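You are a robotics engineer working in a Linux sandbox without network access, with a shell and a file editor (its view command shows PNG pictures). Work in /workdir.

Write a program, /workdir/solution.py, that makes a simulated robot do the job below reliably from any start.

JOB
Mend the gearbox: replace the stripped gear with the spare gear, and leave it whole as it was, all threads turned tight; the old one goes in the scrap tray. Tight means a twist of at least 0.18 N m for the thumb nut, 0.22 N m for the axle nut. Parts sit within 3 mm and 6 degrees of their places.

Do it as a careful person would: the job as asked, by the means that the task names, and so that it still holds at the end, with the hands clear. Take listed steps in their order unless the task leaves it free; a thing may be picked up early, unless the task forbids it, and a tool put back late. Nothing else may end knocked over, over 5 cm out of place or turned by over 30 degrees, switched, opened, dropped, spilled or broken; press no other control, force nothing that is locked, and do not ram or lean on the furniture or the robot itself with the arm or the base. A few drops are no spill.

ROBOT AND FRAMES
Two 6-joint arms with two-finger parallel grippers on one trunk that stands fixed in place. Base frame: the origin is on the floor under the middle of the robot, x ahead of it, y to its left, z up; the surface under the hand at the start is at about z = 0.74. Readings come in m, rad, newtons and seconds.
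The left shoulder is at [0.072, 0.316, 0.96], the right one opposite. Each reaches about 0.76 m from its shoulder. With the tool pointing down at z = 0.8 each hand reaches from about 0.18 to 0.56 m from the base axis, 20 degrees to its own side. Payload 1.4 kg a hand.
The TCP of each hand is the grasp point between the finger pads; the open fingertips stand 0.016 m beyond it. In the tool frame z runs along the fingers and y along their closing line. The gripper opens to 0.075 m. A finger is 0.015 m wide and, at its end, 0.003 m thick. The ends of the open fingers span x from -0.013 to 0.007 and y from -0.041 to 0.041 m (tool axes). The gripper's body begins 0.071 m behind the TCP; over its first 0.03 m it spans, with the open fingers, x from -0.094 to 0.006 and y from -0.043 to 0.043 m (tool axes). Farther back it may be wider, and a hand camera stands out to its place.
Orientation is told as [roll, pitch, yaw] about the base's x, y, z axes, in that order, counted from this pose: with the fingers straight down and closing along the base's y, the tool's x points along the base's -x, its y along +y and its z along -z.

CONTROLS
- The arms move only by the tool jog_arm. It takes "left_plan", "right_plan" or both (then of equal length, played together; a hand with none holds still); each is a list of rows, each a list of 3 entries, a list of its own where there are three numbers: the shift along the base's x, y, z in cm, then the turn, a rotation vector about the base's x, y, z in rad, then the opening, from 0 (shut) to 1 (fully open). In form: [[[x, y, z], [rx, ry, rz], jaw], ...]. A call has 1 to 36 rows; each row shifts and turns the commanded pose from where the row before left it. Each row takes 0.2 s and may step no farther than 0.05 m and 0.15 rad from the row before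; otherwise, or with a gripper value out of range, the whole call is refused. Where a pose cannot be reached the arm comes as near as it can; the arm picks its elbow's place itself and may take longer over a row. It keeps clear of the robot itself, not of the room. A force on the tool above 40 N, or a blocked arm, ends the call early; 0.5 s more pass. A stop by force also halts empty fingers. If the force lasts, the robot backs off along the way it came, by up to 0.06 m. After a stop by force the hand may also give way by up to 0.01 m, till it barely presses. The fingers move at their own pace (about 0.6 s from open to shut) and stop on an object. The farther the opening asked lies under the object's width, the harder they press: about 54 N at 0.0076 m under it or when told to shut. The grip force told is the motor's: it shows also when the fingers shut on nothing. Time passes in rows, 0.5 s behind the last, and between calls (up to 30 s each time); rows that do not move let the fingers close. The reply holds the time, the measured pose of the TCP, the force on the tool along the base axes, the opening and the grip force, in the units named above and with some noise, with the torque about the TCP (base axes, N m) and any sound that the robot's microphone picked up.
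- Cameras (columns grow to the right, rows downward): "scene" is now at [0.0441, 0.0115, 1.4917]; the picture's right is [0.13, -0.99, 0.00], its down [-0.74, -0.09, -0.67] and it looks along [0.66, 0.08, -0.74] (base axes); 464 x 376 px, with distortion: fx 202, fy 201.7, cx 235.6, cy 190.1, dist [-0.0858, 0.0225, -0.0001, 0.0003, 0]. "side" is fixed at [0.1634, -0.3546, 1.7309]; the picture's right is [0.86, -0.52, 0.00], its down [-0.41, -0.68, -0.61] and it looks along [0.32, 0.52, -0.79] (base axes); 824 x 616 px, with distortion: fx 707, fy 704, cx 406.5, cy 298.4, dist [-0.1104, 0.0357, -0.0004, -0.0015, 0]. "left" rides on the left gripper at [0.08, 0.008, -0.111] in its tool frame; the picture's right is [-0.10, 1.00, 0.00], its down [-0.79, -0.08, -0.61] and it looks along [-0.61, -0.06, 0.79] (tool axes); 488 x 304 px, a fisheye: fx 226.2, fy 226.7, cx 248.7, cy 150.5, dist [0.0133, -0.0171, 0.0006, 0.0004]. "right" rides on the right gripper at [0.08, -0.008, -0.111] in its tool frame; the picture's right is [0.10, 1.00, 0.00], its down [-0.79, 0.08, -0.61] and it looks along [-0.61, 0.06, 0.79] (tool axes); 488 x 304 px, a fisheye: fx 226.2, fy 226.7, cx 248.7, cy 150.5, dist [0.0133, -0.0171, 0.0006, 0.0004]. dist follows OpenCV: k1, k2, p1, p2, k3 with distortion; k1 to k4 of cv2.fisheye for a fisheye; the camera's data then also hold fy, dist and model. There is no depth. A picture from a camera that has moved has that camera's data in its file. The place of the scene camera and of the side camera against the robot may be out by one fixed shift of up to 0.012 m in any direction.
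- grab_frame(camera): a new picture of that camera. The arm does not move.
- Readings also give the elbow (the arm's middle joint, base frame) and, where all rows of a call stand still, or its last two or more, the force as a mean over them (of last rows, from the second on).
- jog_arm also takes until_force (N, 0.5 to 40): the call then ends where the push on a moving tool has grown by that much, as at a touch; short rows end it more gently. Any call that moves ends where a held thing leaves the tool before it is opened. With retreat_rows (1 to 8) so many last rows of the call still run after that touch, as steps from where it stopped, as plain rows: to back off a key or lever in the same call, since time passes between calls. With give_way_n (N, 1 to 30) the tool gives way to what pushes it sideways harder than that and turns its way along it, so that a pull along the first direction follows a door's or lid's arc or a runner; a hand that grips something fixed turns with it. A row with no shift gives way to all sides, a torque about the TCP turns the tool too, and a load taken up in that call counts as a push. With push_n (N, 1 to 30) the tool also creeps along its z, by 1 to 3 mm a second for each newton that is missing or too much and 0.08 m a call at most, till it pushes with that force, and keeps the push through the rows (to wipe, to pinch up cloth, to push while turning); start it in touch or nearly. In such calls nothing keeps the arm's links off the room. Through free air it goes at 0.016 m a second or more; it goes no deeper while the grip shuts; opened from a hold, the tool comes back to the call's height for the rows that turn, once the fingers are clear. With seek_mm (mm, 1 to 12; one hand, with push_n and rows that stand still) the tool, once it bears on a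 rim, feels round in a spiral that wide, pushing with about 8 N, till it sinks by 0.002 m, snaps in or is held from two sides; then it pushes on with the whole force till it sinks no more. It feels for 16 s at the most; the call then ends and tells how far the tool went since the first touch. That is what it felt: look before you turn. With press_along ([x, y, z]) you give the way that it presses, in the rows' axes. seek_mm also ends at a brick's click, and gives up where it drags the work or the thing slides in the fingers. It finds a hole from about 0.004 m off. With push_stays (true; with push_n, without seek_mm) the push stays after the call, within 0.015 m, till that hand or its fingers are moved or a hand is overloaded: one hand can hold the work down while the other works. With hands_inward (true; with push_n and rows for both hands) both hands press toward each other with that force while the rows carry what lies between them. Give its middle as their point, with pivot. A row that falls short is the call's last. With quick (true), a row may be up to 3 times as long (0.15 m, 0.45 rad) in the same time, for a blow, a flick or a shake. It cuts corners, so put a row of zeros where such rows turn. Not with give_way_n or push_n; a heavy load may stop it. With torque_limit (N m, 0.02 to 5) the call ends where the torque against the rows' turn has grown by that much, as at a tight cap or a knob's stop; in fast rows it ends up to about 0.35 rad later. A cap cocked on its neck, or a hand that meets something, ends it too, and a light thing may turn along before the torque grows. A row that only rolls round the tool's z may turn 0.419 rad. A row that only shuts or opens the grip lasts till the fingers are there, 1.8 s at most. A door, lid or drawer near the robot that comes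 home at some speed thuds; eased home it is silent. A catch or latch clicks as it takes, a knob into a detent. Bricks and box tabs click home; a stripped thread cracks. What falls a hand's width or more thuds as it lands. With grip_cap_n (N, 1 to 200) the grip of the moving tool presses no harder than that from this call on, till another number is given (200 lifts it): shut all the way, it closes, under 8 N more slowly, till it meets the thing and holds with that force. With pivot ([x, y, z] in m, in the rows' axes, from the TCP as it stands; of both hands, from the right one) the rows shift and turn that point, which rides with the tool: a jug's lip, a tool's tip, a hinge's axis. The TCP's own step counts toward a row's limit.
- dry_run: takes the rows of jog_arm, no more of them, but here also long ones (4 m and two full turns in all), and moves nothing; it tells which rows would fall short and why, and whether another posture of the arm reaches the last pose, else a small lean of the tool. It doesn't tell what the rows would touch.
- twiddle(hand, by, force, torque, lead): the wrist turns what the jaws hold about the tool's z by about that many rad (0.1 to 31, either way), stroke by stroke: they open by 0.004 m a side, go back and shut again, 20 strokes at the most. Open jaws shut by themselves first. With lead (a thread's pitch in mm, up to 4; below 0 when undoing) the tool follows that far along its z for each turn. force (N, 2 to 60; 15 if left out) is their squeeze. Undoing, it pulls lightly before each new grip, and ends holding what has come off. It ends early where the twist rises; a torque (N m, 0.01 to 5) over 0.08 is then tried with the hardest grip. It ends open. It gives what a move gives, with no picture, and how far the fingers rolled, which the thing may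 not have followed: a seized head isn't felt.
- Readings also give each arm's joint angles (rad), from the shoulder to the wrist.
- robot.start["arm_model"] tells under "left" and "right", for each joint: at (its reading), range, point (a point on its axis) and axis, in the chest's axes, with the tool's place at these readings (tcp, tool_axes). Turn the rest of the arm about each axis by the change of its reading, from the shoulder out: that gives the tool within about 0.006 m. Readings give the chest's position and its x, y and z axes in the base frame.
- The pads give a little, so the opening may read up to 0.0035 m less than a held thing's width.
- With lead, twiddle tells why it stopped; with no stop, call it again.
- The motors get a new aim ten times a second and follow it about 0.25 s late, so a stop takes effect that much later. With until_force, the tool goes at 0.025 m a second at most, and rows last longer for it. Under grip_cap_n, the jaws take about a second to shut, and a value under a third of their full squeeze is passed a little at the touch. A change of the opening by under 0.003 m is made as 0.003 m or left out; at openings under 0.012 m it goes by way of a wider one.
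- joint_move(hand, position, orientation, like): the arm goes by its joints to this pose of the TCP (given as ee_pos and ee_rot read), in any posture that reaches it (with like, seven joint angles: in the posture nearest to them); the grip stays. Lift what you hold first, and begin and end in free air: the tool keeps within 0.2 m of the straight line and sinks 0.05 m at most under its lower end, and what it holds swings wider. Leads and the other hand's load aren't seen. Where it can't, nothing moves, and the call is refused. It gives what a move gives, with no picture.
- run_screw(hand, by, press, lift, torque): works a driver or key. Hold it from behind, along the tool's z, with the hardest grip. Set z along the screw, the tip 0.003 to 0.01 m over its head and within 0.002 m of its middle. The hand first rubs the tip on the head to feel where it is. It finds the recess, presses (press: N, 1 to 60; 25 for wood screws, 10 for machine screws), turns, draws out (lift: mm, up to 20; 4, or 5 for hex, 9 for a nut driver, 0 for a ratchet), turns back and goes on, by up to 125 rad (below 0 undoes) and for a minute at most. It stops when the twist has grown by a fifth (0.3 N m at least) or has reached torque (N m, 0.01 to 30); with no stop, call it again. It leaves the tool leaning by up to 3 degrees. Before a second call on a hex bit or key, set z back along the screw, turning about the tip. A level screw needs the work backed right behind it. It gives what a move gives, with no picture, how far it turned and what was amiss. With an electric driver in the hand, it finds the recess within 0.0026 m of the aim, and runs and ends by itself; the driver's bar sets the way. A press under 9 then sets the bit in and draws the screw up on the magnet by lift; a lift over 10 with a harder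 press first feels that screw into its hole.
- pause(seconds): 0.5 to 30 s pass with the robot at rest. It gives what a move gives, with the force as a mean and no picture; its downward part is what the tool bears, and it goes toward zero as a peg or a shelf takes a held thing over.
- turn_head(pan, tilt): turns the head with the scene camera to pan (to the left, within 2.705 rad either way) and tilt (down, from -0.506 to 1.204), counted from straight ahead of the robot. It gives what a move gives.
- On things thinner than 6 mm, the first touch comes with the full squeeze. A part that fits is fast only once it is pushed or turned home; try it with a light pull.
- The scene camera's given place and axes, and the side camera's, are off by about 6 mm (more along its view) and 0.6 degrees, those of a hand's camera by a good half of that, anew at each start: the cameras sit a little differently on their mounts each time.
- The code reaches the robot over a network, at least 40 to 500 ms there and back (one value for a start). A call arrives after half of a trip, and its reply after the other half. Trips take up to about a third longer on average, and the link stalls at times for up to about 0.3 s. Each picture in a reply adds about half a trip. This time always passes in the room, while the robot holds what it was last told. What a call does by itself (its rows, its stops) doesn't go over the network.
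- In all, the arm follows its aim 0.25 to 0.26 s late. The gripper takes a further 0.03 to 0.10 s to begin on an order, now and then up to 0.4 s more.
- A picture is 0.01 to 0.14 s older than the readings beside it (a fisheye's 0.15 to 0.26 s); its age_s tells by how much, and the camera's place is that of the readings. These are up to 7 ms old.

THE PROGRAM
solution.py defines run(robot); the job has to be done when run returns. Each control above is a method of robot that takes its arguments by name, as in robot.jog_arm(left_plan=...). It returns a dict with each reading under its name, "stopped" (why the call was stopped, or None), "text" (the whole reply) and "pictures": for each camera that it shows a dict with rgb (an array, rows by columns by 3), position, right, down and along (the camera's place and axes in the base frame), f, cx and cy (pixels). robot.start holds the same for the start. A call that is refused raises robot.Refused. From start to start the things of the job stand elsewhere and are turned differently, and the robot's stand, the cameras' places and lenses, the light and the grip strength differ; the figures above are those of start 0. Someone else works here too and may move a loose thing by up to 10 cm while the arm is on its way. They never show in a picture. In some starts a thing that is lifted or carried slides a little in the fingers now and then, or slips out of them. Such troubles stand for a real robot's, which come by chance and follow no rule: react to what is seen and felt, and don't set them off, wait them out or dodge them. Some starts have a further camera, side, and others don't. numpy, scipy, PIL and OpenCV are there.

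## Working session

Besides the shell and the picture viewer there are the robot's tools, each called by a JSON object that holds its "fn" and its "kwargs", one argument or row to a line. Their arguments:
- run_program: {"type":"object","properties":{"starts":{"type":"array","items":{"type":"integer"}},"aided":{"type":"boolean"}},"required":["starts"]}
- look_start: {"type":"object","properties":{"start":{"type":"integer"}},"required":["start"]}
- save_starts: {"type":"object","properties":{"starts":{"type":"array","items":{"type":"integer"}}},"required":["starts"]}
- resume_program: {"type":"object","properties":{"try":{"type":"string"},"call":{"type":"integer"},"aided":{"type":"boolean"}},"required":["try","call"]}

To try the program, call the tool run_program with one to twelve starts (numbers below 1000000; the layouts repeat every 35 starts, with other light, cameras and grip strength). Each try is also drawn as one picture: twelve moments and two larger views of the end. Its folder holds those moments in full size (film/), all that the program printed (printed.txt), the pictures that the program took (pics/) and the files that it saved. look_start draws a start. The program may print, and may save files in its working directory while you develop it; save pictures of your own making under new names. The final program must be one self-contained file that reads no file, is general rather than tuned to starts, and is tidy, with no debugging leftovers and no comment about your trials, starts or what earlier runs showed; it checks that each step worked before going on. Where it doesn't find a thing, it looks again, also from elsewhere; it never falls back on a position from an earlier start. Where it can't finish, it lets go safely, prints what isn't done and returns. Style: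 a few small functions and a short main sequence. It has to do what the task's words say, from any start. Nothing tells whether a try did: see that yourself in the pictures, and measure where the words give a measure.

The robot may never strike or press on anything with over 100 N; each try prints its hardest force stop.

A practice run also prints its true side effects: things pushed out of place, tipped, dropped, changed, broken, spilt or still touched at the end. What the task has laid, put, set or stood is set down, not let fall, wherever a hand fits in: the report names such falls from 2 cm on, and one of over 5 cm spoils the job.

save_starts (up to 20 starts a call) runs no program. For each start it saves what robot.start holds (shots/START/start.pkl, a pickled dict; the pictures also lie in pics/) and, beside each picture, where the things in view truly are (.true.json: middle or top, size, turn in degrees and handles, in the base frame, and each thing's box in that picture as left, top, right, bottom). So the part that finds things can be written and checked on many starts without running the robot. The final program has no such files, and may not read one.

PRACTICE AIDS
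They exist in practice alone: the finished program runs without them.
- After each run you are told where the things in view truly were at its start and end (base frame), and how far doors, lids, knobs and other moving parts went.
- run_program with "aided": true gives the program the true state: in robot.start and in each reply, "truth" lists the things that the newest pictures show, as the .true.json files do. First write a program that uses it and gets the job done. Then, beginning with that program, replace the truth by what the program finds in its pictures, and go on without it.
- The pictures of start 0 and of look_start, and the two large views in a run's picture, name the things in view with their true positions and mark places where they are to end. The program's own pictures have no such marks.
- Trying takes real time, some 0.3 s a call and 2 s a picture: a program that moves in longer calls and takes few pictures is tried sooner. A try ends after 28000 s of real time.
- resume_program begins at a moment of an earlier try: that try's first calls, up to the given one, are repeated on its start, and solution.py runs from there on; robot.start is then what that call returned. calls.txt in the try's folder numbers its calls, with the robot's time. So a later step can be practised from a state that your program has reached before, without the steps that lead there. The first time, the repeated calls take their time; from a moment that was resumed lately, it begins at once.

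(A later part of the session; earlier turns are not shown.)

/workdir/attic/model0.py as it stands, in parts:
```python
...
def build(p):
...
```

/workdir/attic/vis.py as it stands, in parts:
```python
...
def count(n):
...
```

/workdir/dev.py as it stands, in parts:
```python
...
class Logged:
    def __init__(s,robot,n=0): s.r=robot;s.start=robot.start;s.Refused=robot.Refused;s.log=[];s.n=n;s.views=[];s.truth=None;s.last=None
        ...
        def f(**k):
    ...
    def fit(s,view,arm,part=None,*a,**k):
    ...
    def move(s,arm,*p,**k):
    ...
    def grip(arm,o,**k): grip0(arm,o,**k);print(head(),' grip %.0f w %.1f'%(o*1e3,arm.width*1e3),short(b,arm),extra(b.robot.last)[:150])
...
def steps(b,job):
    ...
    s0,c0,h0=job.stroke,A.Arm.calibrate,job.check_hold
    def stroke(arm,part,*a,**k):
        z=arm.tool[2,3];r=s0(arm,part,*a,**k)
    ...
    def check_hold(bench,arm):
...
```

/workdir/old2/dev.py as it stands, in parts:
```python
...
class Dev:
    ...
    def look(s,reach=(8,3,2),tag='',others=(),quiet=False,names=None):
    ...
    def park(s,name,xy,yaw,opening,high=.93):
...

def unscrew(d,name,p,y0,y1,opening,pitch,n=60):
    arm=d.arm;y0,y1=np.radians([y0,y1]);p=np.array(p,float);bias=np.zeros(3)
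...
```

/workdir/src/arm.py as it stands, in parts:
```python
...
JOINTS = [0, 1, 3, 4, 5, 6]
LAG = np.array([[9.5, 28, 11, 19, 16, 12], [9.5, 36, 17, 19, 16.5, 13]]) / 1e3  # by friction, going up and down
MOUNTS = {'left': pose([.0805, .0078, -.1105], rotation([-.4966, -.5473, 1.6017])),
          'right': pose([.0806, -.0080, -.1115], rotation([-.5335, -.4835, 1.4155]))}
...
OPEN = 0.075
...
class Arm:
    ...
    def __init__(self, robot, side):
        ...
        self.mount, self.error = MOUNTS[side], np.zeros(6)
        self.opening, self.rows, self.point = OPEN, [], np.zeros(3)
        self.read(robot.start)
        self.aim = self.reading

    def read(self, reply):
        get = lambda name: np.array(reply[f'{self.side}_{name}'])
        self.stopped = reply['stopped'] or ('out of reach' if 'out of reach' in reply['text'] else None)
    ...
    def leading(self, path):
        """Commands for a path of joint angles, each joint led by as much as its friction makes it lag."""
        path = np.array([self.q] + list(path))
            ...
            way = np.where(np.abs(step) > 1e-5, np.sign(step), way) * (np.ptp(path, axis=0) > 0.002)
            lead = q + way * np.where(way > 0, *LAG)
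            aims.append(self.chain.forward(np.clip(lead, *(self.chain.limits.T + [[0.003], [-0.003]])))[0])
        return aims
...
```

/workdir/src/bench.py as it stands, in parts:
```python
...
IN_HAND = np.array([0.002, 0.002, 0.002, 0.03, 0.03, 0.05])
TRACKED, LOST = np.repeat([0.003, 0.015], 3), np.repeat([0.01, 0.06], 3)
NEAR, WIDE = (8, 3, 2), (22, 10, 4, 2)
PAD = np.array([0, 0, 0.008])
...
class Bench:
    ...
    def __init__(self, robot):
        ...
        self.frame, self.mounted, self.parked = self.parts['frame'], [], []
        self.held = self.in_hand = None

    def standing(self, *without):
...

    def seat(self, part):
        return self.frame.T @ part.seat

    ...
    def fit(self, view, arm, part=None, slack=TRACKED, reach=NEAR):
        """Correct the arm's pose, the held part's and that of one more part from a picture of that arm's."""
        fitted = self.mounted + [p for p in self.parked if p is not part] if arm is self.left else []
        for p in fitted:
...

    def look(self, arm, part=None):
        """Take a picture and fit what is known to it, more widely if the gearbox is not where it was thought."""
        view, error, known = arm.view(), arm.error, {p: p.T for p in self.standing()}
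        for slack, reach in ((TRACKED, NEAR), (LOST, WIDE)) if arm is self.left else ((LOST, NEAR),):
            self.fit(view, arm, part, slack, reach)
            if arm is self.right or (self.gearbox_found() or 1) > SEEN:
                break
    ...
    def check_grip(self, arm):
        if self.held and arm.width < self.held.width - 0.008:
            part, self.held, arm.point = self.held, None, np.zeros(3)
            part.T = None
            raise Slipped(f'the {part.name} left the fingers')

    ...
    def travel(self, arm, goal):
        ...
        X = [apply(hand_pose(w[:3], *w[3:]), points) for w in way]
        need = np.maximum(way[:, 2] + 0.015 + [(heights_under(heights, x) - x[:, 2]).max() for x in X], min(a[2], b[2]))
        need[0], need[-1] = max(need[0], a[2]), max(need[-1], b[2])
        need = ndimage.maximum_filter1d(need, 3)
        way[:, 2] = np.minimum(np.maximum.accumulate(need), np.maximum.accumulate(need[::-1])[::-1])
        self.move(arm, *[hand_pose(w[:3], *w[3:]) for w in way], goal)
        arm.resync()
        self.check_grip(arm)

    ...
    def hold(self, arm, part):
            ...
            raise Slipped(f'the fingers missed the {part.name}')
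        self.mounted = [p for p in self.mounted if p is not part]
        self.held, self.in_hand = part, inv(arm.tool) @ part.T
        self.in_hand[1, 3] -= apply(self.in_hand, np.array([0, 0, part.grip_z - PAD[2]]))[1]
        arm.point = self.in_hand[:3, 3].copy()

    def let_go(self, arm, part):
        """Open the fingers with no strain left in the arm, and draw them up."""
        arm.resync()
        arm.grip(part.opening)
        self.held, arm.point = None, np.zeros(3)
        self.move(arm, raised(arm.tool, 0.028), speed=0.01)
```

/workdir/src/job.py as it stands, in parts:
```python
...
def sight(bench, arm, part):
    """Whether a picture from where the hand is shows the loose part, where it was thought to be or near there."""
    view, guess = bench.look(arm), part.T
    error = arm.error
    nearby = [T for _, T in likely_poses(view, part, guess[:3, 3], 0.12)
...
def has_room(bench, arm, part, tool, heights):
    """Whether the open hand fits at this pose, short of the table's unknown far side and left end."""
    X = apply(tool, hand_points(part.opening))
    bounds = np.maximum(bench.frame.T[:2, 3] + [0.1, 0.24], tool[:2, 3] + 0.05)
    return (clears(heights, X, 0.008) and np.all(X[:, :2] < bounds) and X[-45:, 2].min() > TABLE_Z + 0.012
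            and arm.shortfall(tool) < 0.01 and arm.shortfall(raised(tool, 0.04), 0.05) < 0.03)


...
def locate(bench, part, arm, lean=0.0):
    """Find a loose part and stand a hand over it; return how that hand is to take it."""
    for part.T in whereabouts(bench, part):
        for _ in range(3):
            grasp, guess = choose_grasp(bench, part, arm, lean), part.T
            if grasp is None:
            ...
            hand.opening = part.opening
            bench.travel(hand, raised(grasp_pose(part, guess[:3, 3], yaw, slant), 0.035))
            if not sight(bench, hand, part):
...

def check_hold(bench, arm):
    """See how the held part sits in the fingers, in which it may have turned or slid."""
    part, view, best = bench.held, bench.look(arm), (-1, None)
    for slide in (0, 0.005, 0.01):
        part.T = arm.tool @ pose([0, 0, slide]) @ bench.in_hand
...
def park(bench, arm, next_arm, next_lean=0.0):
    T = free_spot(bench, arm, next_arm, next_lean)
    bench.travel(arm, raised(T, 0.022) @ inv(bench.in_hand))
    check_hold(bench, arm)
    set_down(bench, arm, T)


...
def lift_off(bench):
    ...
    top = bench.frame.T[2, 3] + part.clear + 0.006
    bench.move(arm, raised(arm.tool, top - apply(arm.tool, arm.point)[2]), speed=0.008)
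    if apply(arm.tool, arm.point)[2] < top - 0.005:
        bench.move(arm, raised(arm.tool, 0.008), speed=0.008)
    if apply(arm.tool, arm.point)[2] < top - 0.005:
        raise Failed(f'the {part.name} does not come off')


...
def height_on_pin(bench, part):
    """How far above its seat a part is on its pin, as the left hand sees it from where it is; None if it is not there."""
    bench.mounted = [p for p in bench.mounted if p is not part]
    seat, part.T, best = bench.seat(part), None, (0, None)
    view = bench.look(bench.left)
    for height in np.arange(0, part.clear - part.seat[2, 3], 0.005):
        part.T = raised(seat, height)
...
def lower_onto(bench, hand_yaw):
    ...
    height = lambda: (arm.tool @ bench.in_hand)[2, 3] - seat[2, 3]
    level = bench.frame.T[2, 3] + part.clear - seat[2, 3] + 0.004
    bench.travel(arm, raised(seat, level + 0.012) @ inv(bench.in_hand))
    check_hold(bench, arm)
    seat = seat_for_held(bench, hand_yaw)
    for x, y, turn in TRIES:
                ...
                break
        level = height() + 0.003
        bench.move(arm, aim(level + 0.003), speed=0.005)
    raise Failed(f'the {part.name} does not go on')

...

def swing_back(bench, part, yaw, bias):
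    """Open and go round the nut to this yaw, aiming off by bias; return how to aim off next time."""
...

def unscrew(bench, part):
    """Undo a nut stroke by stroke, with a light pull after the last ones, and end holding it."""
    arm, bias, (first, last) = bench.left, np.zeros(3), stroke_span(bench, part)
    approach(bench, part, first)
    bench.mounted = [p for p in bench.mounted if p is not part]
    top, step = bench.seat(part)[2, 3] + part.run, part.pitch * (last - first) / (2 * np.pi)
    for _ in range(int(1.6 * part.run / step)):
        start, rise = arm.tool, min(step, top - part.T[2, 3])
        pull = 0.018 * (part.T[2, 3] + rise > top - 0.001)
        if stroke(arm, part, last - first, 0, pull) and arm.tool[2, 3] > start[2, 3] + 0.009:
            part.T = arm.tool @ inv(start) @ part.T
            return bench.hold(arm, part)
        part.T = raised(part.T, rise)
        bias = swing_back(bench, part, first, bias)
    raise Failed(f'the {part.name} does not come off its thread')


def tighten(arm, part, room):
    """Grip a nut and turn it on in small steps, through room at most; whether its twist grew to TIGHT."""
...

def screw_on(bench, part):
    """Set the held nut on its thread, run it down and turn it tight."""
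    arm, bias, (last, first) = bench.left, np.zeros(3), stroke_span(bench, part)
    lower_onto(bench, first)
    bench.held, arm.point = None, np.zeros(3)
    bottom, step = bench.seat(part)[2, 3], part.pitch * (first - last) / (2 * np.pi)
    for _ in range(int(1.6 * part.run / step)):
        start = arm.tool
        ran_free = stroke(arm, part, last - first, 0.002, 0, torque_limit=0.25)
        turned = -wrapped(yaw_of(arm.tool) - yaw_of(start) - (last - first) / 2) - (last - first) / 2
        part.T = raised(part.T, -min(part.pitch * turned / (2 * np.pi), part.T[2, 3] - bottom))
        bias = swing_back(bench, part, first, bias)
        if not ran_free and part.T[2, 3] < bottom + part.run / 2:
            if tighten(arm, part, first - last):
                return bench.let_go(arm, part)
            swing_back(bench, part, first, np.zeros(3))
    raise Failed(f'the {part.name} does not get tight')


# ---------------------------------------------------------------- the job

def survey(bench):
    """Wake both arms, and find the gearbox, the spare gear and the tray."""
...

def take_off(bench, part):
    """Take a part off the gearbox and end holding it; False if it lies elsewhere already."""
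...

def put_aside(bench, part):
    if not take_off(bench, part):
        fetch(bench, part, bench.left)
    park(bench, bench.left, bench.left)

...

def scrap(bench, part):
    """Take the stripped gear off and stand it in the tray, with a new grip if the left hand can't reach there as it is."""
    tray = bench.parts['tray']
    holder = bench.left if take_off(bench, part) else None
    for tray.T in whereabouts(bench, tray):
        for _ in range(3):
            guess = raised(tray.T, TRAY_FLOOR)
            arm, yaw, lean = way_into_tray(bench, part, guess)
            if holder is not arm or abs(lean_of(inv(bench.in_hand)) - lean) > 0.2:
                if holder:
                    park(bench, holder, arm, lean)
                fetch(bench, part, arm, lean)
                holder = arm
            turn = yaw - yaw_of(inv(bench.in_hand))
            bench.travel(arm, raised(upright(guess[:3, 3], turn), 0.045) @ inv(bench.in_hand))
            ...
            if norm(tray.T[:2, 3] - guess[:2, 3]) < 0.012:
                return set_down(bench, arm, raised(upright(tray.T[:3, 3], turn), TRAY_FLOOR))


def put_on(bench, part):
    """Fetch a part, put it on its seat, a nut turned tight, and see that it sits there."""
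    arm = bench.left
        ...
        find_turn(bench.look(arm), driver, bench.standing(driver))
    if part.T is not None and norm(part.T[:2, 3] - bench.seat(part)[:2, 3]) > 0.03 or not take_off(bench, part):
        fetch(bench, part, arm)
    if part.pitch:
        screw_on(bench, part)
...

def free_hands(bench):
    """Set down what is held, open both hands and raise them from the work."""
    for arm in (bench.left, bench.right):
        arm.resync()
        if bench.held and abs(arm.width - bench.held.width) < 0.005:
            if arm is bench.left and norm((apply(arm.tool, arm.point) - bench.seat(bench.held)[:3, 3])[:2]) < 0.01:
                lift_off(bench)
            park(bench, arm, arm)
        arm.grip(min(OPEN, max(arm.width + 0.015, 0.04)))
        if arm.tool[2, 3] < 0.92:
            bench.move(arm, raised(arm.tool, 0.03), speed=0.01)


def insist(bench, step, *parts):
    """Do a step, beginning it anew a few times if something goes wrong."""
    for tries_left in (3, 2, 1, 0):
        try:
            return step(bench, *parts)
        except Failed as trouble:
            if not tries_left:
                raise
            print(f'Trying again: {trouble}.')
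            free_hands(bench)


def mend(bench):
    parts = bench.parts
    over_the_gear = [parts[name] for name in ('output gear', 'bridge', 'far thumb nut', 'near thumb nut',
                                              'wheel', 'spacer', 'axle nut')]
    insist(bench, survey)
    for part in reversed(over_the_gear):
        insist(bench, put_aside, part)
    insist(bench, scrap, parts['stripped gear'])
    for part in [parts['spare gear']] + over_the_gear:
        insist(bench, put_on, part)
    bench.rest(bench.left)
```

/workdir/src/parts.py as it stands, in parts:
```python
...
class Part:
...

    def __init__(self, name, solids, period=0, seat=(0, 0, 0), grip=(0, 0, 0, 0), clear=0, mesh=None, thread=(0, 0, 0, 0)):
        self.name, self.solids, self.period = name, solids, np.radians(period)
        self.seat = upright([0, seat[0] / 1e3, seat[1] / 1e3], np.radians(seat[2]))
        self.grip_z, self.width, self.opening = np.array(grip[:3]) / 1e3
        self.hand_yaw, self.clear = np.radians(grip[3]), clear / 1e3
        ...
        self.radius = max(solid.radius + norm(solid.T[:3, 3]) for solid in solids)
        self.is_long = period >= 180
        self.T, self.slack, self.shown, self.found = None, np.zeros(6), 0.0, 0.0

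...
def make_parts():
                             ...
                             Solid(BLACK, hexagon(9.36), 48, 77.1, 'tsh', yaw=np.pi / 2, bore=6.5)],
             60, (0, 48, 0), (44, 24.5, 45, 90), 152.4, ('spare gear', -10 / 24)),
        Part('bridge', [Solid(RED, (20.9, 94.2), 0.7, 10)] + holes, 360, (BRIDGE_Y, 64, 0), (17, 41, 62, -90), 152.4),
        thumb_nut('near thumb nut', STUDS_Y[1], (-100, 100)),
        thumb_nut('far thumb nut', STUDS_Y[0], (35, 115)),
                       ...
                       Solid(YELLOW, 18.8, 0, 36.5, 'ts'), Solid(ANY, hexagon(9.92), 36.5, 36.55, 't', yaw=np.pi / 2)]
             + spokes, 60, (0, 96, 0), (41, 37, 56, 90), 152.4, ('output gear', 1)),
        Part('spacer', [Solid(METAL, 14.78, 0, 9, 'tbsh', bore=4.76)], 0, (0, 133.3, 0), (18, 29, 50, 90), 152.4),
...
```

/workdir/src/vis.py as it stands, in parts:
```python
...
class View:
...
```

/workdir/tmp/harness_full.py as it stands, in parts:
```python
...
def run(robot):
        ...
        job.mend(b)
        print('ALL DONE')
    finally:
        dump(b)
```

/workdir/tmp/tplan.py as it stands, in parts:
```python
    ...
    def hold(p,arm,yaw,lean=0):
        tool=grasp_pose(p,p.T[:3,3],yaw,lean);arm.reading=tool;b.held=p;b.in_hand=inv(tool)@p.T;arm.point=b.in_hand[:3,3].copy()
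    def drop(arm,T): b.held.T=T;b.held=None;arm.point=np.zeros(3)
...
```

```bash
cd /workdir; cp -r src attic/src_026; python3 - <<'E'
import re
def sub(path,old,new,count=1):
    s=open(path).read()
    assert s.count(old)>=1,(path,old)
    assert count!=1 or s.count(old)==1,(path,old,s.count(old))
    open(path,'w').write(s.replace(old,new))
P,A,B,J=['src/%s.py'%n for n in('parts','arm','bench','job')]

# ---- parts
sub(P,'''    def __init__(self, name, solids, period=0, seat=(0, 0, 0), grip=(0, 0, 0, 0), clear=0, mesh=None, thread=(0, 0, 0, 0)):
        self.name, self.solids, self.period = name, solids, np.radians(period)
''','''    def __init__(self, name, solids, period=0, seat=(0, 0, 0), grip=(0, 0, 0, 0), clear=0, mesh=None,
                 thread=(0, 0, 0, 0), weight=0.4):
        self.name, self.solids, self.period, self.weight = name, solids, np.radians(period), weight
''')
sub(P,'''        self.is_long = period >= 180
''','''        self.height, self.is_long = max(solid.z[1] for solid in solids), period >= 180
''')
sub(P,"152.4, ('spare gear', -10 / 24)),","152.4, ('spare gear', -10 / 24), weight=1.3),")
sub(P,"        Part('bridge', [Solid(RED, (20.9, 94.2), 0.7, 10)] + holes, 360, (BRIDGE_Y, 64, 0), (17, 41, 62, -90), 152.4),",
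"        Part('bridge', [Solid(RED, (20.9, 94.2), 0.7, 10)] + holes,\n             360, (BRIDGE_Y, 64, 0), (17, 41, 62, -90), 152.4, weight=1.6),")
sub(P,"(41, 37, 56, 90), 152.4, ('output gear', 1)),","(41, 37, 56, -90), 152.4, ('output gear', 1), weight=2.0),")

# ---- arm
sub(A,"LAG = np.array([[9.5, 28, 11, 19, 16, 12], [9.5, 36, 17, 19, 16.5, 13]]) / 1e3  # by friction, going up and down\n",
"LAG = np.array([[8, 26, 13, 19, 16, 15], [8, 33, 19, 20, 16.5, 15]]) / 1e3  # by friction, going up and down\nSTIFFNESS = np.array([80, 80, 80, 10, 10, 10])  # N m for each rad\n")
sub(A,"        self.opening, self.rows, self.point = OPEN, [], np.zeros(3)\n","        self.opening, self.rows, self.point, self.load = OPEN, [], np.zeros(3), 0.0\n")
sub(A,'''        self.aim = self.reading
        angles = Rot.from_matrix(self.aim[:3, :3] @ DOWN).as_euler('xyz')
        self.read(self.robot.joint_move(hand=self.side, position=self.aim[:3, 3].tolist(), orientation=angles.tolist()))
''','''        here = self.reading
        angles = Rot.from_matrix(here[:3, :3] @ DOWN).as_euler('xyz')
        try:
            self.read(self.robot.joint_move(hand=self.side, position=here[:3, 3].tolist(), orientation=angles.tolist()))
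            self.aim = here
        except self.robot.Refused:
            self.aim = here if self.stopped else self.aim
''')
sub(A,"each joint led by as much as its friction makes it lag.","each joint led by as much as friction and load make it lag.")
sub(A,"            lead = q + way * np.where(way > 0, *LAG)\n","            sag = self.load * self.chain.forward(q, self.point)[1][2] / STIFFNESS\n            lead = q + way * np.where(way > 0, *LAG) + abs(way) * sag\n")

# ---- bench
sub(B,"TRACKED, LOST = np.repeat([0.003, 0.015], 3), np.repeat([0.01, 0.06], 3)\n",
"TAUGHT, TRACKED, LOST = np.array([0.0015, 0.0015, 0.001, 0.006, 0.006, 0.006]), np.repeat([0.003, 0.015], 3), np.repeat([0.01, 0.06], 3)\n")
sub(B,"        self.held = self.in_hand = None\n","        self.held = self.holder = self.in_hand = None\n        self.taught = {}\n")
sub(B,'''    def look(self, arm, part=None):
        """Take a picture and fit what is known to it, more widely if the gearbox is not where it was thought."""
        view, error, known = arm.view(), arm.error, {p: p.T for p in self.standing()}
        for slack, reach in ((TRACKED, NEAR), (LOST, WIDE)) if arm is self.left else ((LOST, NEAR),):
            self.fit(view, arm, part, slack, reach)
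''','''    def look(self, arm, taught=None):
        """Take a picture and fit what is known to it, more widely if the gearbox is not where it was thought.

        taught is the arm's error at an earlier visit to this place, where it had a better view."""
        arm.error, usual = (arm.error, TRACKED) if taught is None else (taught, TAUGHT)
        view, error, known = arm.view(), arm.error, {p: p.T for p in self.standing()}
        for slack, reach in ((usual, NEAR), (LOST, WIDE)) if arm is self.left else ((LOST, NEAR),):
            self.fit(view, arm, None, slack, reach)
''')
sub(B,'''            part, self.held, arm.point = self.held, None, np.zeros(3)
            part.T = None
''','''            part = self.release()
            part.T = None
''')
sub(B,"        if self.held and arm.width < self.held.width - 0.008:","        if arm is self.holder and arm.width < self.held.width - 0.008:")
sub(B,'''        need = np.maximum(way[:, 2] + 0.015 + [(heights_under(heights, x) - x[:, 2]).max() for x in X], min(a[2], b[2]))
        need[0], need[-1] = max(need[0], a[2]), max(need[-1], b[2])
        need = ndimage.maximum_filter1d(need, 3)
        way[:, 2] = np.minimum(np.maximum.accumulate(need), np.maximum.accumulate(need[::-1])[::-1])
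        self.move(arm, *[hand_pose(w[:3], *w[3:]) for w in way], goal)
        arm.resync()
''','''        need = way[:, 2] + 0.02 + [(heights_under(heights, x) - x[:, 2]).max() for x in X]
        need = np.maximum(need, max(min(a[2], b[2]), 0 if self.held or len(way) < 5 else TABLE_Z + 0.105))
        need[0], need[-1] = max(need[0], a[2]), max(need[-1], b[2])
        need = ndimage.maximum_filter1d(need, 7)
        way[:, 2] = np.minimum(np.maximum.accumulate(need), np.maximum.accumulate(need[::-1])[::-1])
        across = [hand_pose(w[:3], *w[3:]) for w in way]
        if way[0, 2] > a[2] + 0.004:
            self.move(arm, across[0], speed=0.015)
        self.move(arm, *across)
        if way[-1, 2] > b[2] + 0.004:
            self.move(arm, goal, speed=0.012)
        arm.resync()
''')
sub(B,'''        self.mounted = [p for p in self.mounted if p is not part]
        self.held, self.in_hand = part, inv(arm.tool) @ part.T
''','''        self.loosen(part)
        self.held, self.holder, self.in_hand = part, arm, inv(arm.tool) @ part.T
''')
sub(B,'''        arm.point = self.in_hand[:3, 3].copy()

''','''        arm.point, arm.load = self.in_hand[:3, 3].copy(), part.weight

    def release(self):
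        """Note that the hand bears its part no longer, and return that part."""
        part, arm = self.held, self.holder
        self.held, self.holder, arm.point, arm.load = None, None, np.zeros(3), 0.0
        return part

''')
sub(B,'''    def seat(self, part):
''','''    def loosen(self, part):
        """Steer by this part no longer."""
        self.mounted, self.parked = ([p for p in parts if p is not part] for parts in (self.mounted, self.parked))

    def seat(self, part):
''')
sub(B,'''    def let_go(self, arm, part):
        """Open the fingers with no strain left in the arm, and draw them up."""
        arm.resync()
        arm.grip(part.opening)
        self.held, arm.point = None, np.zeros(3)
        self.move(arm, raised(arm.tool, 0.028), speed=0.01)
''','''    def let_go(self, arm, part):
        """Open the fingers with no strain left in the arm, and draw them up."""
        arm.resync()
        arm.grip(part.opening)
        if self.held:
            self.release()
        self.move(arm, raised(arm.tool, 0.028), speed=0.01)
''')
sub(B,"self.mounted + [p for p in self.parked if p is not part] if arm is self.left","self.mounted + self.parked if arm is self.left")

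# ---- job
sub(J,'''    return (clears(heights, X, 0.008) and np.all(X[:, :2] < bounds) and X[-45:, 2].min() > TABLE_Z + 0.012
''','''    return (clears(heights, X, 0.008) and np.all(X[:, :2] < bounds) and X[-45:, 2].min() > TABLE_Z + 0.012
            and np.all(X[:, 0] > 0.198 - 0.5 * np.maximum(0, X[:, 2] - 0.82))
''')
sub(J,"short of the table's unknown far side and left end.","short of the robot itself and the table's far side and left end.")
sub(J,'''    for part.T in whereabouts(bench, part):
        for _ in range(3):
''','''    bench.loosen(part)
    above = max(0.035, part.height - part.grip_z + 0.028)
    for part.T in whereabouts(bench, part):
        for _ in range(3):
''')
sub(J,"yaw, slant), 0.035))","yaw, slant), above))")
sub(J,'''def check_hold(bench, arm):
    """See how the held part sits in the fingers, in which it may have turned or slid."""
    part, view, best = bench.held, bench.look(arm), (-1, None)
''','''def check_hold(bench, arm, taught=None):
    """See how the held part sits in the fingers, in which it may have turned or slid."""
    part, view, best = bench.held, bench.look(arm, taught), (-1, None)
''')
sub(J,'''    T = free_spot(bench, arm, next_arm, next_lean)
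    bench.travel(arm, raised(T, 0.022) @ inv(bench.in_hand))
    check_hold(bench, arm)
    set_down(bench, arm, T)
''','''    part, T = bench.held, free_spot(bench, arm, next_arm, next_lean)
    bench.travel(arm, raised(T, 0.022) @ inv(bench.in_hand))
    check_hold(bench, arm)
    set_down(bench, arm, T)
    bench.parked.append(part)
''')
sub(J,'''    bench.move(arm, raised(arm.tool, top - apply(arm.tool, arm.point)[2]), speed=0.008)
    if apply(arm.tool, arm.point)[2] < top - 0.005:
        bench.move(arm, raised(arm.tool, 0.008), speed=0.008)
    if apply(arm.tool, arm.point)[2] < top - 0.005:
        raise Failed(f'the {part.name} does not come off')
''','''    goal = raised(arm.tool, max(0.002, top - apply(arm.tool, arm.point)[2]))
    for extra in (0, 0.008, 0.016):
        bench.move(arm, raised(goal, extra), speed=0.008)
        if apply(arm.tool, arm.point)[2] > top - 0.004:
            return
    raise Failed(f'the {part.name} does not come off')
''')
sub(J,'''    bench.mounted = [p for p in bench.mounted if p is not part]
    seat, part.T, best = bench.seat(part), None, (0, None)
    view = bench.look(bench.left)
''','''    bench.loosen(part)
    seat = part.T = bench.seat(part)
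    view, best = bench.look(bench.left), (0, None)
''')
sub(J,'''    level = bench.frame.T[2, 3] + part.clear - seat[2, 3] + 0.004
    bench.travel(arm, raised(seat, level + 0.012) @ inv(bench.in_hand))
    check_hold(bench, arm)
''','''    level, taught = bench.frame.T[2, 3] + part.clear - seat[2, 3] + 0.004, bench.taught.get(part)
    bench.travel(arm, raised(seat, level + 0.012) @ inv(bench.in_hand))
    check_hold(bench, arm, taught)
''')
sub(J,'''        bench.look(arm)
        arm.point = bench.in_hand''','''        bench.look(arm, taught)
        arm.point = bench.in_hand''')
sub(J,'''        level = height() + 0.003
        bench.move(arm, aim(level + 0.003), speed=0.005)
''','''        level = height() + 0.004
        bench.move(arm, aim(level + 0.004), speed=0.005)
''')
s=open(J).read()
a,b=s.index('def stroke(arm'),s.index('def swing_back')
s=s[:a]+'''def stroke(arm, part, angle, press=0.0, **options):
    """Shut on a nut and turn it, with the command lower by press; whether the turn ran to its end."""
    arm.opening = 0
    arm.queue([arm.aim] * 2)
    ran_free = arm.follow(arm.joints(arc(raised(arm.tool, -press), part.T[:3, 3], angle)), grip_cap_n=200, **options)
    if arm.width < part.width - 0.008:
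        raise Slipped(f'the {part.name} is not on its stud')
    return ran_free


def comes_away(arm):
    """Pull lightly on the gripped nut; whether it is off its thread. If not, the hand goes back."""
    start = arm.tool
    for pull in (0.016, 0.024, 0.032):
        arm.go(raised(start, pull), speed=0.012)
        if arm.tool[2, 3] > start[2, 3] + 0.009:
            return True
        if arm.stopped or arm.force[2] < -6:
            return False
    arm.go(start, speed=0.012)
    return False


'''+s[b:]
a,b=s.index('def unscrew('),s.index('def tighten')
s=s[:a]+'''def unscrew(bench, part):
    """Undo a nut stroke by stroke, with a light pull after the last ones, and end holding it."""
    arm, bias, (first, last) = bench.left, np.zeros(3), stroke_span(bench, part)
    approach(bench, part, first)
    bench.loosen(part)
    top, step = bench.seat(part)[2, 3] + part.run, part.pitch * (last - first) / (2 * np.pi)
    for _ in range(int(1.6 * part.run / step)):
        in_hand = inv(arm.tool) @ part.T
        part.T = raised(part.T, min(step, top - part.T[2, 3]))
        if stroke(arm, part, last - first) and part.T[2, 3] > top - 0.001 and comes_away(arm):
            part.T = arm.tool @ in_hand
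            return bench.hold(arm, part)
        bias = swing_back(bench, part, first, bias)
    raise Failed(f'the {part.name} does not come off its thread')


'''+s[b:]
a,b=s.index('def screw_on('),s.index('# ---------------------------------------------------------------- the job')
s=s[:a]+'''def screw_on(bench, part):
    """Set the held nut on its thread, run it down and turn it tight."""
    arm, bias, (last, first) = bench.left, np.zeros(3), stroke_span(bench, part)
    lower_onto(bench, first)
    bench.release()
    to_go, limit, span = part.run, 0.25, first - last
    while to_go > -part.run / 2:
        start = arm.tool
        ran_free = stroke(arm, part, -span, 0.002, torque_limit=limit if to_go < 0.002 else 0.5)
        turned = span / 2 - wrapped(yaw_of(arm.tool) - yaw_of(start) + span / 2)
        to_go -= part.pitch * max(turned, 0.3) / (2 * np.pi)
        part.T = raised(bench.seat(part), max(to_go, 0))
        bias = swing_back(bench, part, first, bias)
        if not ran_free:
            if tighten(arm, part, span):
                return bench.let_go(arm, part)
            limit = min(limit + 0.05, 0.45)
            swing_back(bench, part, first, np.zeros(3))
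    raise Failed(f'the {part.name} does not get tight')


'''+s[b:]
a,b=s.index('def take_off('),s.index('def put_aside')
s=s[:a]+'''def is_on_pin(bench, part):
    if part in bench.mounted or part in bench.parked:
        return part in bench.mounted
    known = part.T
    if known is not None and norm((known - bench.seat(part))[:2, 3]) > 0.03:
        return False
    overlook(bench)
    return height_on_pin(bench, part) is not None


def take_off(bench, part):
    """Take a part off the gearbox and end holding it."""
    if part.pitch:
        unscrew(bench, part)
    else:
        approach(bench, part, bench.hand_yaw(part))
        bench.taught[part] = bench.left.error
        take(bench, bench.left, part)
    lift_off(bench)


def get(bench, part):
    """Have a part in the left hand, from wherever it is."""
    if is_on_pin(bench, part):
        take_off(bench, part)
    else:
        fetch(bench, part, bench.left)


'''+s[b:]
a=s.index('def free_hands(')
s=s[:a]+'''def free_hands(bench):
    """Set down what is held, and open a hand that is shut."""
    for arm in (bench.left, bench.right):
        arm.resync()
        if arm is bench.holder:
            if norm((apply(arm.tool, arm.point) - bench.seat(bench.held)[:3, 3])[:2]) < 0.01:
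                lift_off(bench)
            park(bench, arm, arm)
        if arm.opening == 0:
            arm.grip(max(arm.width + 0.015, 0.04))


def withdraw(bench):
    """Take both hands away from the work, empty."""
    free_hands(bench)
    for arm in (bench.right, bench.left):
        bench.rest(arm)


def insist(bench, step, *parts):
    """Do a step, beginning it anew a few times if something goes wrong; whether it got done."""
    for attempt in range(5):
        try:
            if attempt:
                free_hands(bench)
            step(bench, *parts)
            return True
        except (Failed, bench.robot.Refused) as trouble:
            print(f'Trouble: {trouble}.')
    return False


def mend(bench):
    parts = bench.parts
    over_the_gear = [parts[name] for name in ('output gear', 'bridge', 'far thumb nut', 'near thumb nut',
                                              'wheel', 'spacer', 'axle nut')]
    steps = ([(survey,)] + [(put_aside, part) for part in reversed(over_the_gear)] + [(scrap, parts['stripped gear'])]
             + [(put_on, part) for part in [parts['spare gear']] + over_the_gear])
    while steps and insist(bench, *steps[0]):
        steps.pop(0)
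    insist(bench, withdraw)
    for step, *things in steps:
        print('Not done:', step.__name__.replace('_', ' '), *[f'the {part.name}' for part in things])


def run(robot):
    mend(Bench(robot))
'''
open(J,'w').write(s)
sub(J,'''    if not take_off(bench, part):
        fetch(bench, part, bench.left)
    park(''','''    get(bench, part)
    park(''')
sub(J,'''    tray = bench.parts['tray']
    holder = bench.left if take_off(bench, part) else None
''','''    tray = bench.parts['tray']
    if is_on_pin(bench, part):
        take_off(bench, part)
''')
sub(J,'''            if holder is not arm or abs(lean_of(inv(bench.in_hand)) - lean) > 0.2:
                if holder:
                    park(bench, holder, arm, lean)
                fetch(bench, part, arm, lean)
                holder = arm
''','''            if bench.holder is not arm or abs(lean_of(inv(bench.in_hand)) - lean) > 0.2:
                if bench.held:
                    park(bench, bench.holder, arm, lean)
                fetch(bench, part, arm, lean)
''')
sub(J,'''                return set_down(bench, arm, raised(upright(tray.T[:3, 3], turn), TRAY_FLOOR))
''','''                set_down(bench, arm, raised(upright(tray.T[:3, 3], turn), TRAY_FLOOR))
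                if not has_its_colour(bench.look(arm), part):
                    raise Failed(f'the {part.name} is not in the tray')
                return
''')
sub(J,'''def scrap(bench, part):''','''def has_its_colour(view, part):
    """Whether the picture has the part's colour on what shows of its main body."""
    body = part.solids[0]
    uv = view.project(apply(part.T, spaced(body.outline * 0.7, body.z[1], 0.002)))
    return view.likeness[view.pixels(uv[view.is_free(uv)])][:, body.material].sum() > 0.2 * view.is_free(uv).sum()


def scrap(bench, part):''')
sub(J,'''    if part.T is not None and norm(part.T[:2, 3] - bench.seat(part)[:2, 3]) > 0.03 or not take_off(bench, part):
        fetch(bench, part, arm)
''','''    get(bench, part)
''')
E
cat > build.py <<'E'
"""joins the modules in src/ into one file: python3 build.py [target]"""
import sys,re
out='''"""Mends the gearbox: takes it apart down to the stripped gear, scraps that, and builds it up again with the spare."""
'''
for n in('vis','parts','arm','bench','job'):
    s=open(f'/workdir/src/{n}.py').read()
    out+=re.sub(r'^from (vis|parts|arm|bench) import \*\n','',s,flags=re.M)
open(sys.argv[1] if len(sys.argv)>1 else '/workdir/solution.py','w').write(out)
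print(len(out.split('\n')),'lines')
E
python3 build.py tmp/built.py; python3 -c "import sys;sys.path.insert(0,'tmp');import built"; python3 -m pyflakes tmp/built.py 2>&1 | head; grep -n "def check_hold" -A3 dev.py
```

```text
1522 lines
python3.13: No module named pyflakes
90:    def check_hold(bench,arm):
91-        h0(bench,arm);p=b.held;T=arm.tool@b.in_hand
92-        print('   hold',p.name,'%d/%.2f'%(p.shown,p.found),b.in_hand[:3,3]*1e3,b.in_hand[:2,2]*1e3,'at',T[:3,3]*1e3,round(np.degrees(A.yaw_of(T))),truth(b,p.name))
93-    job.stroke,A.Arm.calibrate,job.check_hold=stroke,calibrate,check_hold
```

```bash
cd /workdir; python3 - <<'E'
def sub(path,old,new):
    s=open(path).read();assert s.count(old)==1,(path,old,s.count(old));open(path,'w').write(s.replace(old,new))
J='src/job.py'
sub(J,"        if arm.stopped or arm.force[2] < -6:","        if arm.force[2] < -6:")
sub(J,"whether it is off its thread. If not, the hand goes back.","whether it is off its thread.")
sub(J,"arm.grip(max(arm.width + 0.015, 0.04))","arm.grip(np.clip(arm.width + 0.015, 0.04, OPEN))")
sub('dev.py',"    def check_hold(bench,arm):\n        h0(bench,arm);","    def check_hold(bench,arm,*a):\n        h0(bench,arm,*a);")
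sub('dev.py',"    job.stroke,A.Arm.calibrate","""    w0,k0=job.comes_away,job.has_its_colour
    def comes_away(arm):
        z=arm.tool[2,3];r=w0(arm);print(b.robot.n,' pull',r,'rise %.1f'%((arm.tool[2,3]-z)*1e3),arm.force);return r
    def has_its_colour(view,part):
        body=part.solids[0];uv=view.project(A.apply(part.T,A.spaced(body.outline*.7,body.z[1],.002)));f=view.is_free(uv)
        print('   colour',f.sum(),view.likeness[view.pixels(uv[f])][:,body.material].mean().round(2));return k0(view,part)
    job.comes_away,job.has_its_colour=comes_away,has_its_colour
    job.stroke,A.Arm.calibrate""")
sub('tmp/harness_full.py',"        print('ALL DONE')\n","        print('RETURNED')\n")
E
cp tmp/harness_full.py solution.py; cat list.txt | head -40; sed -i 's/b.held=p;b.in_hand/b.held=p;b.holder=arm;b.in_hand/' tmp/tplan.py; timeout 500 python3 tmp/tplan.py 0 4 9 25 33
```

```text
== 0 [0.1881, 0.5218, 0.8802] [0.3991, -0.3048, 0.8831] [0.127, 0.836] [0.0002, -0.0, 0.96] [('scene', (376, 464), 202.0), ('right', (304, 488), 226.2), ('left', (304, 488), 226.2), ('side', (616, 824), 707.0)]
    axle nut [0.507, 0.35, 0.891] [0.037, 0.039, 0.019] -90.0 [0.882, 0.901]
    bearing bridge [0.507, 0.317, 0.809] [0.189, 0.042, 0.01] -90.0 [0.804, 0.814]
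    drive wheel [0.507, 0.35, 0.854] [0.118, 0.12, 0.036] -90.0 [0.836, 0.872]
    output gear [0.507, 0.35, 0.827] [0.064, 0.064, 0.078] -90.0 [0.788, 0.866]
    scrap tray [0.54, -0.203, 0.754] [0.13, 0.11, 0.028] -88.0 [0.74, 0.768]
    spacer [0.507, 0.35, 0.877] [0.029, 0.029, 0.009] -90.0 [0.873, 0.882]
    spare gear [0.614, 0.213, 0.754] [0.054, 0.054, 0.029] -5.0 [0.74, 0.769]
    stripped gear [0.507, 0.307, 0.786] [0.054, 0.054, 0.029] -90.0 [0.772, 0.801]
    thumb nut [0.507, 0.237, 0.821] [0.026, 0.026, 0.015] -90.0 [0.814, 0.829]
    thumb nut [0.507, 0.398, 0.821] [0.026, 0.026, 0.015] -90.0 [0.814, 0.829]
== 1 [0.1741, 0.531, 0.8844] [0.4004, -0.2981, 0.8828] [0.086, 0.948] [-0.0002, -0.0001, 0.9601] [('scene', (376, 464), 246.5), ('right', (304, 488), 226.2), ('left', (304, 488), 226.2), ('side', (616, 824), 763.9)]
    axle nut [0.457, 0.35, 0.891] [0.037, 0.039, 0.019] -90.0 [0.882, 0.901]
    bearing bridge [0.457, 0.317, 0.809] [0.189, 0.042, 0.01] -90.0 [0.804, 0.814]
    drive wheel [0.457, 0.35, 0.854] [0.118, 0.12, 0.036] -90.0 [0.836, 0.872]
    output gear [0.457, 0.35, 0.827] [0.064, 0.064, 0.078] -90.0 [0.788, 0.866]
    scrap tray [0.618, -0.167, 0.754] [0.13, 0.11, 0.028] -106.0 [0.74, 0.768]
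    spacer [0.457, 0.35, 0.877] [0.029, 0.029, 0.009] -90.0 [0.873, 0.882]
    spare gear [0.388, 0.234, 0.754] [0.054, 0.054, 0.029] -78.0 [0.74, 0.769]
    stripped gear [0.457, 0.307, 0.786] [0.054, 0.054, 0.029] -90.0 [0.772, 0.801]
    thumb nut [0.457, 0.237, 0.821] [0.026, 0.026, 0.015] -90.0 [0.814, 0.829]
    thumb nut [0.457, 0.398, 0.821] [0.026, 0.026, 0.015] -90.0 [0.814, 0.829]
== 2 [0.1837, 0.5253, 0.8886] [0.398, -0.3019, 0.8841] [0.227, 1.072] [-0.0001, 0.0001, 0.9601] [('scene', (376, 464), 204.2), ('right', (304, 488), 226.2), ('left', (304, 488), 226.2), ('side', (616, 824), 763.9)]
    axle nut [0.457, 0.35, 0.891] [0.037, 0.039, 0.019] -90.0 [0.882, 0.901]
    bearing bridge [0.457, 0.317, 0.809] [0.189, 0.042, 0.01] -90.0 [0.804, 0.814]
    drive wheel [0.457, 0.35, 0.854] [0.118, 0.12, 0.036] -90.0 [0.836, 0.872]
    output gear [0.457, 0.35, 0.827] [0.064, 0.064, 0.078] -90.0 [0.788, 0.866]
    scrap tray [0.584, -0.185, 0.754] [0.13, 0.11, 0.028] -65.0 [0.74, 0.768]
    spacer [0.457, 0.35, 0.877] [0.029, 0.029, 0.009] -90.0 [0.873, 0.882]
    spare gear [0.601, 0.185, 0.754] [0.054, 0.054, 0.029] -179.0 [0.74, 0.769]
    stripped gear [0.457, 0.307, 0.786] [0.054, 0.054, 0.029] -90.0 [0.772, 0.801]
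    thumb nut [0.457, 0.237, 0.821] [0.026, 0.026, 0.015] -90.0 [0.814, 0.829]
    thumb nut [0.457, 0.398, 0.821] [0.026, 0.026, 0.015] -90.0 [0.814, 0.829]
== 3 [0.1617, 0.5346, 0.8819] [0.3993, -0.2966, 0.8835] [0.307, 0.969] [0.0, -0.0001, 0.9598] [('scene', (376, 464), 218.4), ('right', (304, 488), 226.2), ('left', (304, 488), 226.2), ('side', (616, 824), 605.4)]
    axle nut [0.457, 0.4, 0.891] [0.037, 0.039, 0.019] -90.0 [0.882, 0.901]
    bearing bridge [0.457, 0.367, 0.809] [0.189, 0.042, 0.01] -90.0 [0.804, 0.814]
    drive wheel [0.457, 0.4, 0.854] [0.118, 0.12, 0.036] -90.0 [0.836, 0.872]
    output gear [0.457, 0.4, 0.827] [0.064, 0.064, 0.078] -90.0 [0.788, 0.866]
    scrap tray [0.589, -0.101, 0.754] [0.13, 0.11, 0.028] -124.0 [0.74, 0.768]
    spacer [0.457, 0.4, 0.877] [0.029, 0.029, 0.009] -90.0 [0.873, 0.882]
0 [0.507 0.35 ] 3s tray right -88 lean 0 [0.44 0.08] spare gear relay left 36 lean 42 [0.4  0.14]
4 [0.507 0.25 ] 2s tray right 1 lean 30 [0.44 0.06] spare gear relay left 0 lean 30 [0.44 0.06]
9 [0.507 0.15 ] 2s tray left -31 lean 42 [ 0.28 -0.04] spare gear relay left -36 lean 42 [0.48 0.36]
25 [0.457 0.35 ] 2s tray left -37 lean 30 [0.28 0.34] spare gear relay left 0 lean 30 [0.28 0.34]
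33 [0.457 0.3  ] 1s tray right 21 lean 42 [0.46 0.08] spare gear relay left 0 lean 30 [0.48 0.1 ]
```

```bash
cd /workdir; timeout 550 python3 tmp/tplan.py 2>&1 | cut -c1-170
```

```text
0 [0.507 0.35 ] 2s tray right -88 lean 0 [0.44 0.08] spare gear relay left 36 lean 42 [0.4  0.14]
1 [0.457 0.35 ] 1s tray right 2 lean 30 [0.46 0.08]
2 [0.457 0.35 ] 1s tray right 7 lean 42 [0.46 0.08] spare gear relay left 0 lean 30 [0.48 0.08]
3 [0.457 0.4  ] 1s tray right 20 lean 42 [0.46 0.08]
4 [0.507 0.25 ] 2s tray right 1 lean 30 [0.44 0.06] spare gear relay left 0 lean 30 [0.44 0.06]
5 [0.457 0.35 ] 2s tray left -16 lean 42 [0.28 0.56]
6 [0.457 0.25 ] 2s tray left -22 lean 30 [0.28 0.24]
7 [0.457 0.35 ] 1s tray left -33 lean 42 [0.28 0.56]
8 [0.507 0.25 ] 1s tray right 2 lean 30 [0.44 0.06] spare gear relay left 36 lean 42 [0.44 0.06]
9 [0.507 0.15 ] 2s tray left -31 lean 42 [ 0.28 -0.04] spare gear relay left -36 lean 42 [0.48 0.36]
10 [0.457 0.35 ] 2s tray left -25 lean 42 [0.28 0.34] spare gear relay left 0 lean 30 [0.48 0.08]
11 [0.507 0.25 ] 1s tray left -38 lean 42 [0.3  0.26]
12 [0.457 0.3  ] 2s tray right 28 lean 42 [0.46 0.08] spare gear relay left 0 lean 30 [0.48 0.1 ]
13 [0.507 0.25 ] 2s tray left -36 lean 42 [0.44 0.06] spare gear relay left 0 lean 30 [0.44 0.06]
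14 [0.457 0.3  ] 2s tray right 86 lean 30 [0.46 0.08] spare gear relay left 36 lean 42 [0.48 0.08]
15 [0.457 0.25 ] 2s tray right 84 lean 0 [0.38 0.06] spare gear relay left 0 lean 30 [0.48 0.04]
16 [0.507 0.3  ] 2s tray left -50 lean 42 [0.48 0.1 ] spare gear relay left -36 lean 30 [0.48 0.08]
17 [0.457 0.25 ] 2s tray right 89 lean 0 [ 0.46 -0.02]
18 [0.507 0.35 ] 1s tray right 3 lean 42 [0.48 0.08] spare gear relay left 0 lean 30 [0.4  0.14]
19 [0.457 0.3  ] 2s tray left -66 lean 42 [0.46 0.1 ] spare gear relay left 0 lean 30 [0.48 0.1 ]
20 [0.507 0.3  ] 1s tray right 22 lean 42 [0.48 0.08]
21 [0.457 0.35 ] 1s tray left -10 lean 42 [0.28 0.34] spare gear relay left 0 lean 30 [0.28 0.34]
22 [0.507 0.3  ] 1s tray left -41 lean 42 [0.48 0.1 ] spare gear relay left 36 lean 42 [0.48 0.08]
23 [0.507 0.25 ] 2s tray left -25 lean 42 [0.44 0.06] spare gear relay left 0 lean 30 [0.44 0.06]
24 [0.507 0.25 ] 2s tray right 60 lean 0 [0.44 0.06] spare gear relay left 0 lean 30 [0.44 0.06]
25 [0.457 0.35 ] 1s tray left -37 lean 30 [0.28 0.34] spare gear relay left 0 lean 30 [0.28 0.34]
26 [0.507 0.25 ] 1s tray right -4 lean 52 [0.44 0.06] spare gear relay left 36 lean 42 [0.44 0.06]
27 [0.507 0.25 ] 1s tray right -85 lean 30 [0.48 0.04]
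28 [0.507 0.25 ] 1s tray right -1 lean 30 [0.44 0.06] spare gear relay left 0 lean 30 [0.44 0.06]
29 [0.507 0.25 ] 1s tray right -1 lean 0 [0.44 0.06] spare gear relay left 0 lean 30 [0.44 0.06]
30 [0.457 0.3  ] 1s tray left -41 lean 42 [0.36 0.08]
31 [0.457 0.35 ] 1s tray left -22 lean 42 [0.28 0.16]
32 [0.507 0.3  ] 2s tray left -36 lean 42 [0.36 0.08]
33 [0.457 0.3  ] 2s tray right 21 lean 42 [0.46 0.08] spare gear relay left 0 lean 30 [0.48 0.1 ]
34 [0.457 0.3  ] 1s tray right -85 lean 30 [0.46 0.08] spare gear relay left 0 lean 30 [0.48 0.1 ]
```

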